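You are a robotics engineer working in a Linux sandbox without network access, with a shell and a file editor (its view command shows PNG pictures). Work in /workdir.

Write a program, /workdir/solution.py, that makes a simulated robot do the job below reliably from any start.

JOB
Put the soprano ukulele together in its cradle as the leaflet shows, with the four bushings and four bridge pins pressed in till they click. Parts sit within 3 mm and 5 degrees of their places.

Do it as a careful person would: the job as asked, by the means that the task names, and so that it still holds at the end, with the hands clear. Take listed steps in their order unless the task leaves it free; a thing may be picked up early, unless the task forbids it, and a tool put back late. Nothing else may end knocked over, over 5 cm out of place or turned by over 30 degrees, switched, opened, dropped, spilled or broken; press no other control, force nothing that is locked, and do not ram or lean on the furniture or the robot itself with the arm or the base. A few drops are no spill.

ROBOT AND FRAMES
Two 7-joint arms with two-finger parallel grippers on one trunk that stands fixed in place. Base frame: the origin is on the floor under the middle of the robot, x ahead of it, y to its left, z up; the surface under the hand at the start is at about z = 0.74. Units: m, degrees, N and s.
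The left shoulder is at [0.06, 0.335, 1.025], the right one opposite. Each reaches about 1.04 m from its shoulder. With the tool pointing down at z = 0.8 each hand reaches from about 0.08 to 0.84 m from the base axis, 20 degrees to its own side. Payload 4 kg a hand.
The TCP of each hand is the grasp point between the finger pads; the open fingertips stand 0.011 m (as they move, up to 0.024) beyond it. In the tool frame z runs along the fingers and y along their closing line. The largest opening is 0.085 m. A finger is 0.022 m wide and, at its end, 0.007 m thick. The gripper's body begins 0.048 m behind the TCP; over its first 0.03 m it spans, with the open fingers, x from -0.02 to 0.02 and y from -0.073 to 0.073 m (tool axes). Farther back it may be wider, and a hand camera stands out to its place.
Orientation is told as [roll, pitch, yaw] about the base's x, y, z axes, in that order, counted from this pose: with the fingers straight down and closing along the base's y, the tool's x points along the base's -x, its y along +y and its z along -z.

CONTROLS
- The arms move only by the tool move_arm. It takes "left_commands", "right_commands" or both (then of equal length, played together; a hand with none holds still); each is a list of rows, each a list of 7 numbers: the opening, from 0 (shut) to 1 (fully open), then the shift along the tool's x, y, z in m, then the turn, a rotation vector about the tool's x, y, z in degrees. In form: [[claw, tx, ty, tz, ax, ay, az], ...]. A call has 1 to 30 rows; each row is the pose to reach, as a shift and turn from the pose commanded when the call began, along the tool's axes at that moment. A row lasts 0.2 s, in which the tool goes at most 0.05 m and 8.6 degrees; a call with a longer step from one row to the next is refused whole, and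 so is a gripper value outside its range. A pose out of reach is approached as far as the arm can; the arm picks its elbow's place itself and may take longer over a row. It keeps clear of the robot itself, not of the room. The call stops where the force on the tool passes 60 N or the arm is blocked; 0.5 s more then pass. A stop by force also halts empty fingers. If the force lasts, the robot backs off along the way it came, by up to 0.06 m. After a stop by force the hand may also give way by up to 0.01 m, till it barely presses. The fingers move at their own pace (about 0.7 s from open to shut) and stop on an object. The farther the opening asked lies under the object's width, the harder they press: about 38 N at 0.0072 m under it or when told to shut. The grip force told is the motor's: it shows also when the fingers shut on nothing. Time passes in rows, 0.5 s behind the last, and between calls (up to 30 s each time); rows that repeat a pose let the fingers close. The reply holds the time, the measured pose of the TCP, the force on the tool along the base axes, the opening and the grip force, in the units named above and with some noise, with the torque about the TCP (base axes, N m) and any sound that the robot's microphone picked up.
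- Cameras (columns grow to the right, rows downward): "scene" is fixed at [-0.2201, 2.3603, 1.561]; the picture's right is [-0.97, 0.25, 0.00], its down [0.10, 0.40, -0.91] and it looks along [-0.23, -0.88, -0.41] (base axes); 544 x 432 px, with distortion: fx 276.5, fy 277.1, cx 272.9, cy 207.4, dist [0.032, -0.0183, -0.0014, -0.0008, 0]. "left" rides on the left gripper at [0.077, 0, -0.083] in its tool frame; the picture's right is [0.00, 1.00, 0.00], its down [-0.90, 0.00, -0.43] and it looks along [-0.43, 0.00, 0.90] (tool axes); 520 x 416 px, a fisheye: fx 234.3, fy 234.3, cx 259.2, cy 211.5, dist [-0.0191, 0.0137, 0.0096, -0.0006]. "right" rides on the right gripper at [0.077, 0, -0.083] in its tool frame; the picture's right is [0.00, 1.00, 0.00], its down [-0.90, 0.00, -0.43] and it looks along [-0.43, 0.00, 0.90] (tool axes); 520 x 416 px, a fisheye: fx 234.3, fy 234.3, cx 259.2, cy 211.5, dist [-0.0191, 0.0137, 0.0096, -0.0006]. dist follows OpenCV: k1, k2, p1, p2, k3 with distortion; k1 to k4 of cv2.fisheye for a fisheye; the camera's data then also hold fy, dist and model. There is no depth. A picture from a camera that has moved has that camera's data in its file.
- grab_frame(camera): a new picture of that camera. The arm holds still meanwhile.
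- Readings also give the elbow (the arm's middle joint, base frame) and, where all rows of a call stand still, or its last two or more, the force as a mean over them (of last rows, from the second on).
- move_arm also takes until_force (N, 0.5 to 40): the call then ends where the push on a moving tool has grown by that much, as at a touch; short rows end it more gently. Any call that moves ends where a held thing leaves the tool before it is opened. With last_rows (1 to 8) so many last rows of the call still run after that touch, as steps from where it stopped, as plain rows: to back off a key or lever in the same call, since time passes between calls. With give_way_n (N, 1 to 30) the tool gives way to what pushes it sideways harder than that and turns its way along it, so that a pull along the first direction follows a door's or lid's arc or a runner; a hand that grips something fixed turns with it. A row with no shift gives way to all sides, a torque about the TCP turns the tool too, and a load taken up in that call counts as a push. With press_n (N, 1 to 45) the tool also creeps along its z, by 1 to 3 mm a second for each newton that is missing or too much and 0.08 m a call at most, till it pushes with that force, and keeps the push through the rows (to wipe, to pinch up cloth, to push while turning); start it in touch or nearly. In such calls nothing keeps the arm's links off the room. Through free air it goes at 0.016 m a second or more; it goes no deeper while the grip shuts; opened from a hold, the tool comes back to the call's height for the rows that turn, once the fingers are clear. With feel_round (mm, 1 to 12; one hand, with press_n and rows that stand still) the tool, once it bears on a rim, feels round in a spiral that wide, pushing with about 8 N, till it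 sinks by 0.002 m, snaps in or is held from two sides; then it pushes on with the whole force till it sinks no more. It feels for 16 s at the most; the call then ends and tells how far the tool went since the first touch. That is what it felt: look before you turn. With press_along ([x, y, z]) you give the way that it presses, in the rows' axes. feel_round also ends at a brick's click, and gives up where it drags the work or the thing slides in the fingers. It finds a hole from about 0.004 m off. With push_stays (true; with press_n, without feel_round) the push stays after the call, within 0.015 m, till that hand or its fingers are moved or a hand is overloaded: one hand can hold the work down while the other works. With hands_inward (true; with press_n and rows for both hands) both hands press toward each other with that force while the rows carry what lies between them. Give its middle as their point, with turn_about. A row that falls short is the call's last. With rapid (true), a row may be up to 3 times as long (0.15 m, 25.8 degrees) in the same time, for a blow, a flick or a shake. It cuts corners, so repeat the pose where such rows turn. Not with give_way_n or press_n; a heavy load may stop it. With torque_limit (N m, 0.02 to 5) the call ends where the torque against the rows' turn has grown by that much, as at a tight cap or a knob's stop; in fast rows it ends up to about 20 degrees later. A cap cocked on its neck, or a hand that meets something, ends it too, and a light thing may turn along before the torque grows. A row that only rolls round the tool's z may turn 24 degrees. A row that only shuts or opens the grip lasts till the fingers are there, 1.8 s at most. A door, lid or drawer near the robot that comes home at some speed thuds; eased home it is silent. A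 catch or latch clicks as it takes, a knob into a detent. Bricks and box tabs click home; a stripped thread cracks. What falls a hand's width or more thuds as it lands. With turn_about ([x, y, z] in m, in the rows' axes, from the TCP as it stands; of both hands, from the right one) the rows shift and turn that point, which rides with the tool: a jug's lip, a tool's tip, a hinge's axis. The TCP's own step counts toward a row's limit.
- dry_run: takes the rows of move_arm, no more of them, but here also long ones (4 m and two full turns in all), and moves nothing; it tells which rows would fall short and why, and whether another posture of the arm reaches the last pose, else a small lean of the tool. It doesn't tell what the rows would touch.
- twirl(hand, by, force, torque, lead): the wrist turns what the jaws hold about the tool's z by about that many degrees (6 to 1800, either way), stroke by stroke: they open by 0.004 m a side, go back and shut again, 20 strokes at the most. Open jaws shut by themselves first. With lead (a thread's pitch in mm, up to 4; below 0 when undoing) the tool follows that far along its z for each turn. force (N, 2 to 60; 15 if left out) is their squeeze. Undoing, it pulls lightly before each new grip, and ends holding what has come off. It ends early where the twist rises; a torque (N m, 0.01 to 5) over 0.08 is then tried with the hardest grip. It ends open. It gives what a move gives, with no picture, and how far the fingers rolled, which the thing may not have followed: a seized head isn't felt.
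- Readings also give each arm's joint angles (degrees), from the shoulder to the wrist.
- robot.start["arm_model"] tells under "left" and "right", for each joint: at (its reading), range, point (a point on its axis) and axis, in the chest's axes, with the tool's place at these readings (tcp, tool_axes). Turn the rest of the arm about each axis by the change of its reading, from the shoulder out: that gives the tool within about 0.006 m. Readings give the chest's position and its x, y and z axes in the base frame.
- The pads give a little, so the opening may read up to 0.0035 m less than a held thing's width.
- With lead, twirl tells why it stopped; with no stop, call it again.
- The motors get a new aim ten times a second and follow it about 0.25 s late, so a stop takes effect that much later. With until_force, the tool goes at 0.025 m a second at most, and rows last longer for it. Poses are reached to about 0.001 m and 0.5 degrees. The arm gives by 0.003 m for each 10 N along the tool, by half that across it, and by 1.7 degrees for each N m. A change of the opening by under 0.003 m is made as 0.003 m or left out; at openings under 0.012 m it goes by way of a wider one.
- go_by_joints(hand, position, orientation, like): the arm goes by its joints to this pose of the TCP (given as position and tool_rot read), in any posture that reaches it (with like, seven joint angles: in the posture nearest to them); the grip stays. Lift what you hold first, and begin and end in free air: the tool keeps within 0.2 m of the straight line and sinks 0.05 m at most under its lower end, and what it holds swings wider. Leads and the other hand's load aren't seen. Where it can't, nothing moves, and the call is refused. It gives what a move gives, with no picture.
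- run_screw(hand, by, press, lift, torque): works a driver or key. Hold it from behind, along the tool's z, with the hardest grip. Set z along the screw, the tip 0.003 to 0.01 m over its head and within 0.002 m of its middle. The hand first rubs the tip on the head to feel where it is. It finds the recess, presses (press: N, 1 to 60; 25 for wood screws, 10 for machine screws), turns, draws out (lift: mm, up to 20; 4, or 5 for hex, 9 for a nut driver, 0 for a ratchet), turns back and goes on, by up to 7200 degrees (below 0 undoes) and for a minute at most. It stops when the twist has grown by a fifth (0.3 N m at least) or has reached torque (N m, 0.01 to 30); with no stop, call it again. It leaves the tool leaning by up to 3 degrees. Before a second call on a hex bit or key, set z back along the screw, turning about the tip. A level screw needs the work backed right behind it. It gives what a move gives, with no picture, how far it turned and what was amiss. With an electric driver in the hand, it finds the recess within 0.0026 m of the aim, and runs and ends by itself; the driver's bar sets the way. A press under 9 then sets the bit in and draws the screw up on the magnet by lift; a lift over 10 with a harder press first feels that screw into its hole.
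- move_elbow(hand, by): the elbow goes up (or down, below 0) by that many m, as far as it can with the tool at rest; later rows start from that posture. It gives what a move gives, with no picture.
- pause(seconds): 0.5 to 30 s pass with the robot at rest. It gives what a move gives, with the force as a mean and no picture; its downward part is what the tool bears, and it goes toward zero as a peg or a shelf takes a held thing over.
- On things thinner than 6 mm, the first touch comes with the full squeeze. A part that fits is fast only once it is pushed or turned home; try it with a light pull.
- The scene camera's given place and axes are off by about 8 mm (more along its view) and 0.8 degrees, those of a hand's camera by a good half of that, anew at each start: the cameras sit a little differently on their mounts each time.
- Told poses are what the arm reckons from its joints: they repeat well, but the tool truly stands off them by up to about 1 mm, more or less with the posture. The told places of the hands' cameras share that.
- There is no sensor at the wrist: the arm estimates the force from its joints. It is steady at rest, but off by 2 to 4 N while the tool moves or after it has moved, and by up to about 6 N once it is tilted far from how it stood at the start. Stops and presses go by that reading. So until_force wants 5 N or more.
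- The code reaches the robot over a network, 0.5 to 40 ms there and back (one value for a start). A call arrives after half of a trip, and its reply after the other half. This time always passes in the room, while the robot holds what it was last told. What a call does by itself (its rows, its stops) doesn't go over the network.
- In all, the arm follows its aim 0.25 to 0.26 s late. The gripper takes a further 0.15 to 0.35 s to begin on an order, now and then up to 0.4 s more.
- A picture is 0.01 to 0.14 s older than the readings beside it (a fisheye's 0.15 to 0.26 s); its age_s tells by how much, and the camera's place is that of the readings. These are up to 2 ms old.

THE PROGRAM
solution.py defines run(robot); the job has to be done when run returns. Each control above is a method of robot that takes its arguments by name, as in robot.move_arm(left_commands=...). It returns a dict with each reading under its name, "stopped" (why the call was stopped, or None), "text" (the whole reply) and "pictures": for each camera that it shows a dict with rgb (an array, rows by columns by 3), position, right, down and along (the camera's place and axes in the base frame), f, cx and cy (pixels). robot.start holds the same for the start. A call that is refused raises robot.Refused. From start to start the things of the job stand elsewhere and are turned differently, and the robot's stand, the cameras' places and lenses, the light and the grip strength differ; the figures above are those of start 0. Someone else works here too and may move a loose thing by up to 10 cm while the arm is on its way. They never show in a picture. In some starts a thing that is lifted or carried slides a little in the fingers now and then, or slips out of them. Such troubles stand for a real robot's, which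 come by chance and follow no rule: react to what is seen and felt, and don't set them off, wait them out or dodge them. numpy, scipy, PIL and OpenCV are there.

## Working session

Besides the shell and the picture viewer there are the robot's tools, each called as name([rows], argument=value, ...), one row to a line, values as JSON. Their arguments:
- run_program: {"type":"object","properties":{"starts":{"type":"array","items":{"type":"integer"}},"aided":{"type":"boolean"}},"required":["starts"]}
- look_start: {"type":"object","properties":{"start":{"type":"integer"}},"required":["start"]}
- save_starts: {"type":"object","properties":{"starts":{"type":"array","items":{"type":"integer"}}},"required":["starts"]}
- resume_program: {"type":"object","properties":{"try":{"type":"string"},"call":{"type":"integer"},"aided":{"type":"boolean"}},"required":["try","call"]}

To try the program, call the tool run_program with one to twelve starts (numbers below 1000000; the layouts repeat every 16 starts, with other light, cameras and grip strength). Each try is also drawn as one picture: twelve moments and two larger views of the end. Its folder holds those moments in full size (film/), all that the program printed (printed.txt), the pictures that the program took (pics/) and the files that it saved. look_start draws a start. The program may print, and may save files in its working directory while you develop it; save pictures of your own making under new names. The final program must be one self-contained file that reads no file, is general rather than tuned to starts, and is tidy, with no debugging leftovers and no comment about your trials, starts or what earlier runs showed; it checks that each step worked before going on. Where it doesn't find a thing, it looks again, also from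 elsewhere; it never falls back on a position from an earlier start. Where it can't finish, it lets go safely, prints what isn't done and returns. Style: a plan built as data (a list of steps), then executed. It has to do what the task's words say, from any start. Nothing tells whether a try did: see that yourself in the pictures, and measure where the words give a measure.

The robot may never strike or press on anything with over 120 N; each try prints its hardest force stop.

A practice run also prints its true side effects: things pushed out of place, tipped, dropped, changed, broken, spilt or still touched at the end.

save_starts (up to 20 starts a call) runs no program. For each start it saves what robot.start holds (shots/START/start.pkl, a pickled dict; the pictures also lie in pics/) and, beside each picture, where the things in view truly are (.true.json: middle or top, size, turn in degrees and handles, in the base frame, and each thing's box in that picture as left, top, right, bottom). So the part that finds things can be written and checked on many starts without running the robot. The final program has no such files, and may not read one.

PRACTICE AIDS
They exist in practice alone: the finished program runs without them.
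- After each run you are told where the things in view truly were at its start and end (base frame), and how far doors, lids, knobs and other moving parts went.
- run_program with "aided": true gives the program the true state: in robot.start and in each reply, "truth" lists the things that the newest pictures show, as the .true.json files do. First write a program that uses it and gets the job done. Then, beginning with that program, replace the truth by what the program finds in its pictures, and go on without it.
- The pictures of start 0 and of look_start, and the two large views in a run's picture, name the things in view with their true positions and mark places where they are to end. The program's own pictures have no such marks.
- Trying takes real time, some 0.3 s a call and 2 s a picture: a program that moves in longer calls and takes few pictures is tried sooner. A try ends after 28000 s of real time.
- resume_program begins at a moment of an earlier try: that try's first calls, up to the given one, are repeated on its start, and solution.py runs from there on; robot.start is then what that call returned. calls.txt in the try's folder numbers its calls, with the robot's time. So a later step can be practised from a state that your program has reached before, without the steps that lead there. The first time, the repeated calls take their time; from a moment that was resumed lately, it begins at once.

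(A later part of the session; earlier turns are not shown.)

```bash
cd /workdir && cat src/30_shapes.py src/33_kit.py
```

```text
# ---------------------------------------------------------------- the kit's shapes
# Every part has its own frame: x across the strings, y toward the tail, z up, origin on its top.

def line(a, b, count, mix, kind, trim=1.5):
    """Edge points from a to b in a level plane; outward is to the right of the way."""
    a, b = np.array(a, float), np.array(b, float)
    along = unit(b - a)
    points = np.linspace(a + trim * along, b - trim * along, count)
    return Edges(points, np.tile(along, (count, 1)), np.tile(np.cross(along, Z), (count, 1)), mix, kind)


def circle(x, y, radius, count, mix, kind, z=0.0):
    a = np.arange(count) * 2 * np.pi / count
    outward = np.c_[np.cos(a), np.sin(a), 0 * a]
    return Edges(radius * outward + (x, y, z), np.cross(Z, outward), outward, mix, kind)


def rectangle(x, y0, y1, mix, kind, count):
    return [line((-x, y0, 0), (x, y0, 0), count, mix, kind), line((x, y1, 0), (-x, y1, 0), count, mix, kind),
            line((x, y0, 0), (x, y1, 0), 3, mix, kind, 0.9), line((-x, y1, 0), (-x, y0, 0), 3, mix, kind, 0.9)]


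def mirrored(points):
    points = np.array(points, float)
    return np.vstack([points, points * (-1, 1, 1)])


def prism(half_outline, top, bottom):
    return mirrored([(x, y, z) for x, y in half_outline for z in (top, bottom)])


def rounded(sections):
    """A solid with a flat top through half ellipses, each given as (y, half width, depth)."""
    return mirrored([(width * np.cos(a), y, -depth * np.sin(a))
                     for y, width, depth in sections for a in np.radians(range(0, 91, 15))])


def lathed(profile, x=0.0, y=0.0):
    a = np.arange(24) * np.pi / 12
    return np.vstack([np.c_[x + r * np.cos(a), y + r * np.sin(a), z + 0 * a] for r, z in profile])


def finger_shape(gap):
    """The outline of the open fingertips, in the tool's frame turned over."""
    marks, tip = [], fingertip(gap)
    for side in (-1, 1):
        inner, outer = side * gap / 2, side * (gap / 2 + 8.3)
        for a, b, outward, count in (((-8, inner, tip), (5, inner, tip), Z, 8),
                                     ((-11, inner, tip - 3), (-11, inner, tip - 19), -side * Y, 8),
                                     ((8.3, inner + 2 * side, tip), (8.3, outer - 2 * side, tip), Z, 3)):
            points = np.linspace(a, b, count)
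            marks.append(Edges(apply(DOWN, points), apply(DOWN, np.tile(unit(points[1] - points[0]), (count, 1))),
                               apply(DOWN, np.tile(outward, (count, 1))), RED, RISE))
    return Shape(marks=merged(marks))


STRINGS = (-19.5, -6.5, 6.5, 19.5)
POSTS = [(x, y) for y in (-207.75, -242.8) for x in (16.15, -16.15)]

BODY_OUTLINE = [(0, -72.4), (20, -71.5), (40, -66), (53, -56), (59, -44), (61, -30), (58.6, -15), (53.6, 0),
                (50, 20), (52, 30), (59.6, 45), (69.4, 60), (77.4, 75), (83.4, 90), (84.5, 105), (82, 120),
                (74.6, 135), (65, 145), (52, 153), (34, 158), (0, 161)]
ROSETTE = [circle(0, 0, 21.75, 40, GREY, RISE), circle(0, 0, 24.9, 50, GREY, DARK_LINE),
           circle(0, 0, 32.5, 60, GREY, DARK_LINE)]
MORTISE = [line((10.85, -58.85, 0), (-10.85, -58.85, 0), 10, GREY, RISE, 2),
           line((7.2, -72, 0), (10.85, -58.85, 0), 6, GREY, RISE, 2),
           line((-10.85, -58.85, 0), (-7.2, -72, 0), 6, GREY, RISE, 2)]
BODY_HOLES = [circle(x, 112, 2.03, 12, GREY, RISE) for x in STRINGS]
BODY = Shape(marks=merged(ROSETTE + MORTISE + BODY_HOLES))

NECK_SOLIDS = [
    Solid(rounded([(0, 21.05, 17), (-171.8, 17.3, 13.5)]), WOOD),
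    Solid(mirrored([(6.4, 0, 0), (10.6, 13.95, 0), (3.7, 0, -39), (7.6, 12.5, -39)]), WOOD),
    Solid(rounded([(0, 21.05, 39), (-10, 20.8, 39), (-38, 20.2, 17)])),
    Solid(prism([(17.3, -171), (17.3, -184)], 0, -14)),
    Solid(prism([(17.3, -183), (25.75, -194.5), (28.6, -262.5), (13, -268.35), (0, -270.6)], -3.15, -13), WOOD),
]
NECK_KEYS = [Solid(prism([(47.5, y - 8), (47.5, y + 8)], -16, -24)) for _, y in POSTS[::2]]
NECK_DOWELS = [Solid(lathed([(1.8, 0), (1.8, 4.6), (1.1, 5.6)], 0, y)) for y in (-26.0, -92.8)]
NECK_POSTS = [Solid(lathed([(2.45, -3), (2.45, 11.6)], x, y)) for x, y in POSTS]
NECK = Shape(NECK_SOLIDS + NECK_KEYS + NECK_DOWELS + NECK_POSTS, spacing=3.0)
HEAD = Shape(NECK_SOLIDS[3:] + NECK_KEYS + NECK_POSTS,
             merged([circle(x, y, 2.45, 20, WOOD, RISE, 11.6) for x, y in POSTS]), 2.5)

FRETS = [345 * (1 - 2 ** (-k / 12)) for k in range(1, 16)]
FRETBOARD = Shape([Solid(prism([(17.25, 0), (21.9, 211)], 0, -5), ROSEWOOD)],
                  merged([line((-14, y, 0.5), (14, y, 0.5), 6, GREY, BRIGHT_LINE) for y in FRETS]
                         + [circle(0, y, 2.1, 12, GREY, RISE) for y in (78.85, 145.6)]), 4.0)

BRIDGE = Shape([Solid(prism([(35.9, -12.85), (35.9, 12.85)], 0, -8), GREEN, RISE)],
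               merged([circle(x, 5, 2.2, 10, RED, RISE) for x in STRINGS]
                      + [circle(x, 0, 2.0, 10, RED, RISE) for x in (-31, 31)]
                      + rectangle(27.5, -8.8, -5.1, RED, RISE, 14)))


def bone_block(length, width, height):
    """A white block, of which the top is much brighter than the sides."""
    return Shape([Solid(prism([(length / 2, -width / 2), (length / 2, width / 2)], 0, -height))],
                 merged(rectangle(length / 2, -width / 2, width / 2, BONE, FALL, int(length / 2))))


def held_bone_block(length, width, height):
    """The same between the fingers, where its ends show against what it is held over."""
    x, y = length / 2, width / 2
    return Shape(bone_block(length, width, height).solids,
                 merged([line((x, -y, -height), (x, y, -height), 9, BONE, FALL, 0.9),
                         line((-x, y, 0), (-x, -y, 0), 9, BONE, FALL, 0.9)]))


NUT_SIZE, SADDLE_SIZE = (34, 4.9, 11), (53.6, 2.9, 10)

BUSHING = Shape([Solid(lathed([(5.75, 0), (5.75, -6)]), BRASS), Solid(lathed([(6.65, -5.3), (6.65, -6.9)]), BRASS)],
                [circle(0, 0, 3.05, 14, BRASS, RISE)], 1.0)

# A pin's origin is the middle of its ball; it points down.
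PIN_LENGTH = 21.2
PIN = Shape([Solid(lathed([(3.45 * np.cos(a), 3.7 * np.sin(a)) for a in np.radians(range(-75, 91, 15))]), BONE),
             Solid(lathed([(2.9, -3.9), (2.9, -4.9)]), BONE),
             Solid(lathed([(1.85, -3), (1.55, -18.2), (0.9, -PIN_LENGTH)]), BONE)], spacing=0.8)


# ---------------------------------------------------------------- the parts and the workboard

# Mixes of the logarithms of red, green and blue in which a material stands out in any light.
PALE, YELLOW, REDDISH = (0, 0, 1), (0, 0.7, -0.7), (2.2, -2.8, 0.15)


@dataclass(eq=False)
class Kind:
    """A kind of part: how it looks, how it may lie and how it is held."""
    name: str
    side: str               # the hand that fits it
    count: int
    shape: Shape
    tint: tuple
    grip: tuple             # x, y, z of the fingertips' middle and the yaw of the tool
    width: float            # between the fingers
    holders: tuple = ()     # where the workboard's holders take it, in the body's frame
    tip: float = 0.0        # how far it is tipped about its x when it is taken
    lyings: tuple = (0,)    # how far it may be tipped about its x when it lies about
    period: int = 360       # the turn about its z that leaves it the same, 0 if any does
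    least: float = 0.5      # the share of its edges that pictures have to confirm
    in_hand: Shape = None   # how it looks between the fingers, if that is different
    glints: tuple = ()      # pale details that could be taken for small parts

    @property
    def long(self):
        return np.ptp(self.shape.corners[:, 1]) > 100

    def lying(self, tip):
        """Its pose when it lies tipped on a floor, with its middle over the origin."""
        corners = apply(turn(X, tip), self.shape.corners)
        middle = (corners.min(0) + corners.max(0)) / 2
        return shift(-middle[0], -middle[1], -corners[:, 2].min()) @ turn(X, tip)


BODIES = Kind("body", None, 1, BODY, None, None, None)
NECKS = Kind("neck", "right", 1, NECK, REDDISH, (0, -95, -14, -90), 38.0, [(144.8, -108.1, -15.1)], lyings=(0, 4),
             least=0.6, glints=[solid.corners for solid in NECK_KEYS + NECK_DOWELS + NECK_POSTS])
FRETBOARDS = Kind("fretboard", "left", 1, FRETBOARD, REDDISH, (0, 110, -4.3, 90), 40.0, [(152, -45.7, -40)],
                  least=0.55, glints=[prism([(21, y - 1), (21, y + 1)], 1, 0) for y in FRETS])
NUTS = Kind("nut", "right", 1, bone_block(*NUT_SIZE), PALE, (0, 0, -4.5, 180), 5.2, [(142, -425.6, -36.3)], period=180,
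            in_hand=held_bone_block(*NUT_SIZE))
BUSHINGS = Kind("bushing", "right", 4, BUSHING, YELLOW, (0, 0, -4.5, 180), 12.3,
                [(-53, -390.6, -40.1), (-23, -435.6, -40.1), (7, -390.6, -40.1), (37, -435.6, -40.1)], period=0)
BRIDGES = Kind("bridge", "left", 1, BRIDGE, REDDISH, (0, 0, -6.5, 180), 26.0, [(137, 239.4, -39.1)], least=0.35)
SADDLES = Kind("saddle", "left", 1, bone_block(*SADDLE_SIZE), PALE, (0, 0, -4, 180), 3.2, [(-23, 199.4, -37.3)],
               period=180, in_hand=held_bone_block(*SADDLE_SIZE))
PINS = Kind("pin", "left", 4, PIN, PALE, (0, -7, -2.8, 90), 7.0, tip=83, lyings=(83,), period=0, least=0.55)
KINDS = [NECKS, FRETBOARDS, BRIDGES, NUTS, SADDLES, BUSHINGS, PINS]


@dataclass(eq=False)
class Part:
    """One part, and where it was last seen."""
    kind: Kind
    pose: np.ndarray
    fitted: bool = False

    @property
    def middle(self):
        return apply(self.pose, self.kind.shape.middle)


def box(x0, x1, y0, y1):
    return np.array([(x0, y0), (x1, y0), (x1, y1), (x0, y1)], float)


def disc(radius, x=0.0, y=0.0):
    return lathed([(radius, 0)], x, y)[:, :2]


def both_sides(half_outline):
    return np.vstack([half_outline, np.array(half_outline)[::-1] * (-1, 1)])


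# Outlines and heights, in the body's frame, of the workboard and what is fixed to it.
BOARD, TABLE = -55.2, -68.2
FIXTURES = [
    (box(-98.5, 202, -471, 288), BOARD),
    (both_sides(BODY_OUTLINE), 0),
    *[(disc(5.5, side * x, y), -35) for side in (-1, 1) for x, y in ((91.5, 107), (46, 162), (60.5, 10), (64, -46))],
    (box(-7, 7, -317, -276), -13.5),
    (box(138, 152, -350, -308), -28),
    *[(box(x - 4, x + 4, -106, -94), -47) for x in (131.5, 158.5)],
    *[(box(124, 180, y - 4, y + 4), -45) for y in (-13, 127)],
    (box(134, 150, -434, -417), -47),
    *[(disc(4, x, y), -47) for x, y, _ in BUSHINGS.holders],
    *[(box(x - 4, x + 4, 222, 257), -47) for x in (117, 157)],
    (box(-35, -11, 191, 208), -47),
    (box(-81.7, 54.3, 239, 259), -46.5),
]


class Relief:
    """A map of how high the workboard, its fixtures and some parts stand."""

    CELL, CORNER, SIZE = 0.5, np.array([-320, -640]), np.array([1280, 2360])

    def __init__(self, board, parts):
        self.board, self.parts = board, parts
        outlines = list(FIXTURES)
        for part in parts:
            outlines += [(hull(corners), corners[:, 2].max())
                         for corners in part.kind.shape.solids_at(inv(board) @ part.pose)]
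        self.heights = np.full(self.SIZE[::-1], TABLE, np.float32)
        for outline, top in sorted(outlines, key=lambda item: item[1]):
            cv2.fillPoly(self.heights, [np.int32((outline - self.CORNER) / self.CELL * 16)], float(top), shift=4)

    def under(self, points):
        """The height in the room of what lies under some points."""
        cells = np.rint((apply(inv(self.board), points)[..., :2] - self.CORNER) / self.CELL)
        cells = np.clip(cells, 0, self.SIZE - 1).astype(int)
        return self.heights[cells[..., 1], cells[..., 0]] + self.board[2, 3]

    def gap(self, points):
        """By how much the lowest of some points clears what is under it."""
        return (points[..., 2] - self.under(points)).min(-1)

    def leaves_room(self, tool, opening):
        """Whether a hand would stand clear of everything, the leaflet behind the workboard included."""
        points = apply(tool, hand_underside(opening))
        x, _, z = apply(inv(self.board), points).T
        return self.gap(points) > -2 and (x < 226 + 0.4 * (z - TABLE)).all()

    def in_sight(self, eye, point):
        return self.gap(point + np.arange(8, 120)[:, None] * unit(eye - point)) > 0

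    def on_bench(self, points):
        """Whether points lie clear of the leaflet and of the things beyond the workboard's ends."""
        x, y, _ = np.moveaxis(apply(inv(self.board), points), -1, 0)
        return (-280 < x) & (x < 245) & (-570 < y) & (y < 460)
```

```bash
cd /workdir && cat src/35_search.py src/40_hand.py
```

```text
# ---------------------------------------------------------------- searching in pictures

class Plot:
    """A level rectangle of the room, divided into square cells, on which pictures are laid out."""

    def __init__(self, frame, x_range, y_range, cell):
        self.frame, self.cell, self.corner = frame, cell, np.array([x_range[0], y_range[0]], float)
        x, y = np.meshgrid(np.arange(*x_range, cell), np.arange(*y_range, cell))
        self.points = apply(frame, np.dstack([x, y, 0 * x]))

    def place(self, column, row, yaw=0.0):
        return self.frame @ shift(*(self.corner + np.array([column, row]) * self.cell)) @ turn(Z, yaw)

    def stencil(self, polygons, yaw, rim):
        """Some polygons turned about their origin, and a band of a width round them."""
        size = int((max(norm(np.array(p)).max() for p in polygons) + rim) / self.cell) + 2
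        inner = np.zeros((2 * size + 1,) * 2, np.uint8)
        for polygon in polygons:
            corners = np.array(polygon) @ turn(Z, yaw)[:2, :2].T / self.cell + size
            cv2.fillPoly(inner, [np.int32(corners * 16)], 1, shift=4)
        distance = cv2.distanceTransform(1 - inner, cv2.DIST_L2, 3) * self.cell
        return np.float32(inner), np.float32((distance > 0) & (distance <= rim))

    def best(self, scores, yaws, count, apart):
        """The best places in a stack of score maps, one map for each yaw: (score, pose)."""
        top, found = np.max(scores, 0), []
        for _ in range(count):
            row, column = np.unravel_index(top.argmax(), top.shape)
            yaw = yaws[np.argmax([s[row, column] for s in scores])]
            found.append((float(top[row, column]), self.place(column, row, yaw)))
            cv2.circle(top, (int(column), int(row)), int(apart / self.cell), -9, -1)
        return found


def mean_under(stencil, values, seen):
    """The mean of the seen values under a stencil, wherever it is put; unseen parts count for little."""
    total, area = (cv2.filter2D(np.float32(a), -1, stencil, borderType=cv2.BORDER_CONSTANT)
                   for a in (values * seen, seen))
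    return total / np.maximum(area, 0.6 * stencil.sum())


def spot_body(view, height, near=None):
    """The likeliest place of the pale top with its dark sound hole: (score, pose)."""
    if near is None:
        plot, yaws = Plot(shift(z=height), (200, 1000), (-550, 550), 3.0), np.arange(-180, 180, 6)
    else:
        plot, yaws = Plot(near, (-130, 130), (-120, 200), 1.0), np.arange(-6, 7, 1.5)
    colours, seen = view.colours(plot.points)
    light = np.log(colours[..., 0] + colours[..., 1] + 8)
    light -= np.median(light[seen])
    hole, ring = plot.stencil([disc(19)], 0, 32)
    darkness = mean_under(ring, light, seen) - mean_under(hole, light, seen)
    scores = []
    for yaw in yaws:
        top, round_it = plot.stencil([both_sides(BODY_OUTLINE)], yaw, 15)
        paleness = mean_under(top, light, seen) - mean_under(round_it, light, seen)
        scores.append(np.minimum(paleness + 0.3 * darkness, 2 * darkness))
    return plot.best(scores, yaws, 1, 50)[0]


Patch = namedtuple("Patch", "score pose view lying")


def spot(view, kind, lying, relief, floor, reach, count):
    """Scores and poses of patches that have a part's colour and outline, near a point of a floor."""
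    corners = apply(lying, kind.shape.corners)
    breadth, length = np.sort(np.ptp(corners[:, :2], axis=0))
    cell = float(np.clip(length / 60, 1.2, 4))
    plot = Plot(pose(floor + 0.7 * corners[:, 2].max() * Z), (-reach, reach), (-reach, reach), cell)
    colours, seen = view.colours(plot.points)
    seen &= relief.on_bench(plot.points)
    tint = cv2.GaussianBlur(np.float32(np.log(colours + 6) @ kind.tint), (0, 0), 0.7)
    tint[~seen] = 9
    window = np.ones((int((breadth + 12) / cell) | 1,) * 2, np.uint8)
    contrast = np.minimum((tint - cv2.morphologyEx(tint, cv2.MORPH_OPEN, window)) / 0.4, 1) * seen
    outlines = [hull(apply(lying, solid.corners)) for solid in kind.shape.solids if solid not in NECK_KEYS]
    yaws = np.arange(0, 360, np.degrees(6 * cell / length))
    if kind.period == 180 or length < breadth + 1:
        yaws = yaws[yaws < (kind.period or 1)]
    scores = []
    for yaw in yaws:
        inner, rim = plot.stencil(outlines, yaw, 3 + cell)
        scores.append(cv2.filter2D(contrast, -1, inner / inner.sum() - rim / rim.sum(), borderType=cv2.BORDER_CONSTANT))
    return [found for found in plot.best(scores, yaws, count, 0.4 * length + 4) if found[0] > 0.2]


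def shows(patch, part):
    """Whether a patch lies on the picture of a part."""
    outline = hull(patch.view.pixels(apply(part.pose, part.kind.shape.corners)))
    return cv2.pointPolygonTest(np.float32(outline), patch.view.pixels(patch.pose[:3, 3]).tolist(), True) > -3


def settlings(patch, kind, relief):
    """The poses in which a part would rest on something and be seen as a patch."""
    eye, top = patch.view.camera[:3, 3], 0.7 * apply(patch.lying, kind.shape.corners)[:, 2].max()
    sight = patch.pose[:3, 3] - eye
    flips = (0, 180) if kind.period == 360 or kind is PINS else (0,)
    found = []
    for floor in np.unique(relief.under(Plot(pose(patch.pose[:3, 3]), (-90, 90), (-90, 90), 2.5).points).round()):
        place = pose(eye + sight * (floor + top - eye[2]) / sight[2] - top * Z, patch.pose[:3, :3])
        borne = abs(relief.under(apply(place @ patch.lying, kind.shape.corners)) - floor) < 1.5
        if borne.mean() > 0.25:
            found += [place @ turn(Z, flip) @ patch.lying for flip in flips]
    return found


def witnesses(views, point, relief):
    """The pictures that have a point in sight, the nearest first."""
    able = [v for v in views if v.sees(apply(inv(v.camera), point)) and relief.in_sight(v.camera[:3, 3], point)]
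    return sorted(able, key=lambda view: norm(view.camera[:3, 3] - point))


def confirm(views, kind, guess):
    return fit(views, kind.shape, guess, [3, 3, 1.5, 0.3, 0.3, 5], (7, 5, 3, 2, 2))


def in_holders(views, kind, relief):
    """The parts of a kind, not known yet, that some pictures show in the workboard's holders."""
    found = []
    for holder in kind.holders:
        guess = relief.board @ shift(*holder)
        able = witnesses(views, apply(guess, kind.shape.middle * (1, 1, 0)), relief)
        if able and all(norm(part.pose[:3, 3] - guess[:3, 3]) > 8 for part in relief.parts):
            seen = confirm(able[:2], kind, guess)
            if seen.score > kind.least:
                found.append(Part(kind, seen.pose))
                found[-1].score = seen.score
    return found


def lookalikes(kind, relief, decoys):
    """Solids round all that is known and could be taken for a part of a kind."""
    solids = [apply(relief.board, lathed([(34, 0)]))]
    for part in relief.parts + [decoy for decoy in decoys if decoy.kind is kind]:
        if part.kind.tint == kind.tint:
            solids += part.kind.shape.solids_at(part.pose)
        elif kind.tint != REDDISH:
            solids += [apply(part.pose, corners) for corners in part.kind.glints]
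    return solids


def lying_about(views, kind, wanted, relief, decoys=(), floor=None, reach=260):
    """Up to so many parts of a kind that some pictures show and that are not known yet, the surest first."""
    patches = []
    for view in views:
        centre = np.r_[view.camera[:2, 3], relief.board[2, 3] + BOARD] if floor is None else floor
        masked = view.behind(lookalikes(kind, relief, decoys))
        for tip in kind.lyings:
            patches += [Patch(score, place, view, kind.lying(tip))
                        for score, place in spot(masked, kind, kind.lying(tip), relief, centre, reach, wanted + 5)]
    patches.sort(key=lambda patch: -patch.score)
    found = []
    while patches and (len(found) < wanted or patches[0].score > found[wanted - 1][0]):
        first = patches[0]
        alike = [p for p in patches if p.view is first.view and norm(p.pose[:3, 3] - first.pose[:3, 3]) < 8]
        others = [view for view in views if view is not first.view]
        fits = [confirm([first.view] + witnesses(others, apply(guess, kind.shape.middle), relief)[:1], kind, guess)
                for patch in alike for guess in settlings(patch, kind, relief)]
        patches = [p for p in patches if not any(p is q for q in alike)]
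        best = max(fits, key=lambda f: f.score, default=None)
        if best and best.score > kind.least:
            part = Part(kind, best.pose)
            part.score = first.score * best.score
            patches = [p for p in patches if not shows(p, part)]
            found = sorted(found + [(first.score * best.score, part)], key=lambda item: -item[0])
    return [part for _, part in found[:wanted]]


# ---------------------------------------------------------------- arms and hands

class Trouble(Exception):
    """A step did not work out."""


class Lost(Trouble):
    """A part is not where it was thought to be."""


def hand_underside(opening):
    """Points, in the tool's frame, on those faces of the hand that look toward its fingertips."""
    tip, half = fingertip(opening), opening / 2
    faces = [(-12, 12, half, half + 8.5, tip), (-10, 10, half, half + 15, tip - 5), (-15, 15, 0, half + 24, tip - 36),
             (-20, 20, 0, half + 37, tip - 44), (-21, 21, 0, 74, -48), (0, 102, 0, 26, -58), (-62, 0, 0, 40, -78)]
    return np.array([(x, side * y, z) for x0, x1, y0, y1, z in faces for side in (-1, 1)
                     for x in np.linspace(x0, x1, 9) for y in np.linspace(y0, y1, 7)])


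class Arm:
    """The joints of one arm, for choosing postures that are far from their limits."""

    EASY = np.array([-10, 55, -35, 70, 30, 65, 0])
    SCALE = np.array([120, 120, 50, 200, 80, 200, 500])
    LOW = np.array([-110, 0, -110, 24, -120, 22, -155])
    HIGH = np.array([90, 95, 60, 130, 120, 102, 155])

    def __init__(self, model, chest):
        self.at, self.range = np.array(model["at"]), np.array(model["range"])
        self.points = np.array(model["point"]) * 1000 + chest
        self.axes = unit(np.array(model["axis"]))
        self.tool = pose(np.array(model["tcp"]) * 1000 + chest,
                         Rotation.from_matrix(np.array(model["tool_axes"]).T).as_matrix())
        self.shoulder = self.points[1]
        self.wrist = apply(inv(self.tool), self.points[5])
        self.hand_sense = np.sign(self.axes[6] @ self.tool[:3, 2])

    def forward(self, joints):
        T = np.eye(4)
        for point, axis, angle in zip(self.points, self.axes, joints - self.at):
            step = turn(axis, angle)
            step[:3, 3] = point - step[:3, :3] @ point
            T = T @ step
        return T @ self.tool

    def stretch(self, tool):
        """How far the wrist is from the shoulder."""
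        return norm(apply(tool, self.wrist) - self.shoulder)

    def posture(self, tool, seeds=None):
        """The easiest joint angles for a pose of the tool, and how awkward they are."""
        def strain(joints):
            miss = as_six(inv(tool) @ self.forward(joints))
            beyond = np.maximum(self.LOW - joints, 0) + np.maximum(joints - self.HIGH, 0)
            return np.r_[miss[:3], 3 * miss[3:], (joints - self.EASY) / self.SCALE, beyond / 8]

        if seeds is None:
            seeds = [np.r_[self.EASY[:6], roll] for roll in (-120, 0, 120)]
        low, high = self.range[:, 0] + 3, self.range[:, 1] - 3
        best = min((optimize.least_squares(strain, np.clip(seed, low + 1, high - 1), bounds=(low, high),
                                           ftol=1e-3, max_nfev=40) for seed in seeds), key=lambda r: r.cost)
        return best.x, 2 * best.cost


class Hand:
    """One arm with its gripper and camera."""

    def __init__(self, robot, side):
        self.robot, self.side = robot, side
        start = robot.start
        self.arm = Arm(start["arm_model"][side], np.array(start["chest position"]) * 1000)
        self.offset = np.zeros(3)       # from the arm's readings to the places told for its camera
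        self.balance = np.ones(3)
        self.clicks = 0
        self.least_gap = None           # while it holds a part: a narrower gap means that it has lost it
        self.read(start)
        self.aim, self.opening = self.tool, min(self.gap, 85)
        self.first_view = View(start["pictures"][side], self)
        self.told_mount = inv(self.tool) @ self.first_view.told
        self.mount = self.told_mount

    def read(self, reply):
        rotation = Rotation.from_euler("xyz", reply[f"{self.side}_tool_rot"], degrees=True).as_matrix()
        self.tool = pose(np.array(reply[f"{self.side}_position"]) * 1000 + self.offset, rotation) @ DOWN
        self.gap = reply[f"{self.side}_finger_gap"] * 1000
        self.force = np.array(reply[f"{self.side}_ft_force"])
        self.joints = np.array(reply[f"{self.side}_joint angles"])
        self.reply = reply
        self.clicks += bool(re.search(r"heard:.*(snap|click)", reply.get("text", "")))
        return reply

    def look(self):
        view = View(self.robot.grab_frame(camera=self.side)["pictures"][self.side], self)
        self.tool = view.tool
        return view

    def learn_told_mount(self, readings, views):
        """Finds how the places told for the camera follow from the arm's readings."""
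        terms = np.vstack([np.c_[T[:3, :3], np.eye(3)] for T in readings] + [0.05 * np.eye(6)[3:]])
        gaps = np.concatenate([view.told[:3, 3] - T[:3, 3] for T, view in zip(readings, views)] + [np.zeros(3)])
        answer = np.linalg.lstsq(terms, gaps, rcond=None)[0]
        turns = Rotation.from_matrix([(inv(T) @ view.told)[:3, :3] for T, view in zip(readings, views)])
        self.told_mount = self.mount = pose(answer[:3], turns.mean().as_matrix())
        self.offset, self.aim = self.offset + answer[3:], pose(answer[3:]) @ self.aim
        self.tool = views[-1].tool

    def play(self, path, gain=0.4, **options):
        """Runs rows through some poses, and keeps track of the pose that the arm now aims at."""
        rows = [[self.opening / 85, *(as_six(inv(self.aim) @ T) * [0.001, 0.001, 0.001, 1, 1, 1]).tolist()]
                for T in path]
        reply = self.read(self.robot.move_arm(**{f"{self.side}_commands": rows}, **options))
        self.aim = path[-1]
        if reply["stopped"] or "press_n" in options:
            self.aim = self.tool
        elif norm(self.force) < 6:
            off = as_six(inv(self.aim) @ self.tool)
            self.aim = self.aim @ nudge(off * (1.0 if norm(off[:3]) > 0.9 or norm(off[3:]) > 1 else gain))
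        if self.least_gap and self.gap < self.least_gap:
            self.least_gap = None
            raise Lost("it slipped out of the fingers")
        return reply

    def move(self, target, opening=None, pace=35.0, swing=7.0, settle=1, unwind=0.0, **options):
        """Goes straight to a pose, at so many millimetres and degrees a row.

        unwind is a whole turn of the wrist, either way, that is added to the shortest roll.
        """
        if opening is not None:
            self.opening = opening
        start = self.aim
        way = inv(start) @ target
        roll = roll_of(way)
        tilt = as_six(way @ turn(Z, -roll))
        roll += unwind
        count = int(np.ceil(max(norm(tilt[:3]) / pace, np.hypot(norm(tilt[3:]), roll) / swing, 1e-3)))
        path = [start @ nudge(tilt * k / count) @ turn(Z, roll * k / count) for k in range(1, count + 1)]
        path += [target] * settle
        for first in range(0, len(path), 30):
            rows = path[first:first + 30]
            reply = self.play(rows, **options)
            miss = gap_between(self.tool, rows[-1])
            if reply["stopped"] or miss[0] > 12 or miss[1] > 1.5:
                break
        return reply

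    def swing_to(self, target, opening=None, **options):
        """Goes straight to a pose, rolling the way round that the last joint allows."""
        roll = roll_of(inv(self.tool) @ target)
        unwind = 0.0
        if abs(self.joints[6] + self.arm.hand_sense * roll) > 110 or abs(roll) > 90:
            wanted = self.arm.hand_sense * (self.arm.posture(target)[0][6] - self.joints[6])
            unwind = 360.0 * round((wanted - roll) / 360)
        return self.move(target, opening, unwind=unwind, **options)

    def travel(self, target, height, opening=None):
        """Goes up to a height, over to a pose and down to it."""
        top = max(height, target[2, 3])
        if self.tool[2, 3] < height - 3:
            self.move(self.in_reach(at_height(self.aim, height), 719), settle=0)
        over = self.in_reach(at_height(target, top), 719)
        self.swing_to(over, opening, settle=0)
        if gap_between(self.tool, over)[1] > 3 and not self.reply["stopped"]:
            note("JUMP", self.joints, gap_between(self.tool, over))
            self.rise(70)
            self.jump(self.in_reach(shift(z=70) @ over))
        self.move(target, pace=20, settle=3)
        if gap_between(self.tool, target)[0] > 5 or gap_between(self.tool, target)[1] > 3:
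            raise Trouble(f"the {self.side} hand did not get where it was sent")

    def jump(self, target, joints=None):
        """Goes by its joints to a pose, in an easy posture."""
        if joints is None:
            joints = self.arm.posture(target)[0]
        angles = Rotation.from_matrix((target @ DOWN)[:3, :3]).as_euler("xyz", degrees=True)
        self.read(self.robot.go_by_joints(hand=self.side, orientation=angles.tolist(), like=joints.tolist(),
                                          position=((target[:3, 3] - self.offset) / 1000).tolist()))
        self.aim = self.tool

    def fingers(self, opening):
        self.opening, self.least_gap = opening, None
        return self.play([self.aim] * 2)

    def lower(self, target, force=7.0, pace=1.5):
        """Goes to a pose until it meets some force, and tells how far above the pose it stands."""
        self.move(target, pace=pace, until_force=force)
        return self.tool[2, 3] - target[2, 3]

    def line_up(self, target):
        """Comes down to a pose in short stages, each making up for what the last one missed by."""
        for height in (3, 2, 1, 0):
            self.play([shift(z=height) @ target] * 2, gain=0.8)
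            note("    line", as_six(inv(shift(z=height) @ target) @ self.tool))

    def feel(self, reach, force=9.0):
        """Feels round for the hole under what it holds, and pushes that in."""
        self.play([self.aim] * 2, press_n=force, feel_round=reach, press_along=(-self.aim[2, :3]).tolist())

    def rise(self, distance, pace=20.0, **options):
        return self.move(self.in_reach(shift(z=distance) @ self.tool, 719), pace=pace, **options)

    def rest(self, seconds=0.5):
        return self.read(self.robot.pause(seconds=seconds))

    def in_reach(self, tool, stretch=700):
        """The pose, drawn level toward the shoulder as far as needed."""
        while self.arm.stretch(tool) > stretch:
            tool = pose(5 * unit((self.arm.shoulder - apply(tool, self.arm.wrist)) * (1, 1, 0))) @ tool
        return tool

    def leaning(self, tool, pivot, stretch=716, pitching=6):
        """The pose, leaned about a point of the tool as far as needed to reach it, mostly by pitching."""
        def leaned(angles):
            return tool @ pose(pivot) @ nudge(np.r_[0, 0, 0, angles, 0]) @ inv(pose(pivot))

        angles = np.zeros(2)
        while self.arm.stretch(leaned(angles)) > stretch and norm(angles) < 40:
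            slope = np.array([self.arm.stretch(leaned(angles + d)) - self.arm.stretch(leaned(angles))
                              for d in 0.1 * np.eye(2)])
            angles -= 0.25 * unit(slope * (1, pitching))
        return leaned(angles)
```

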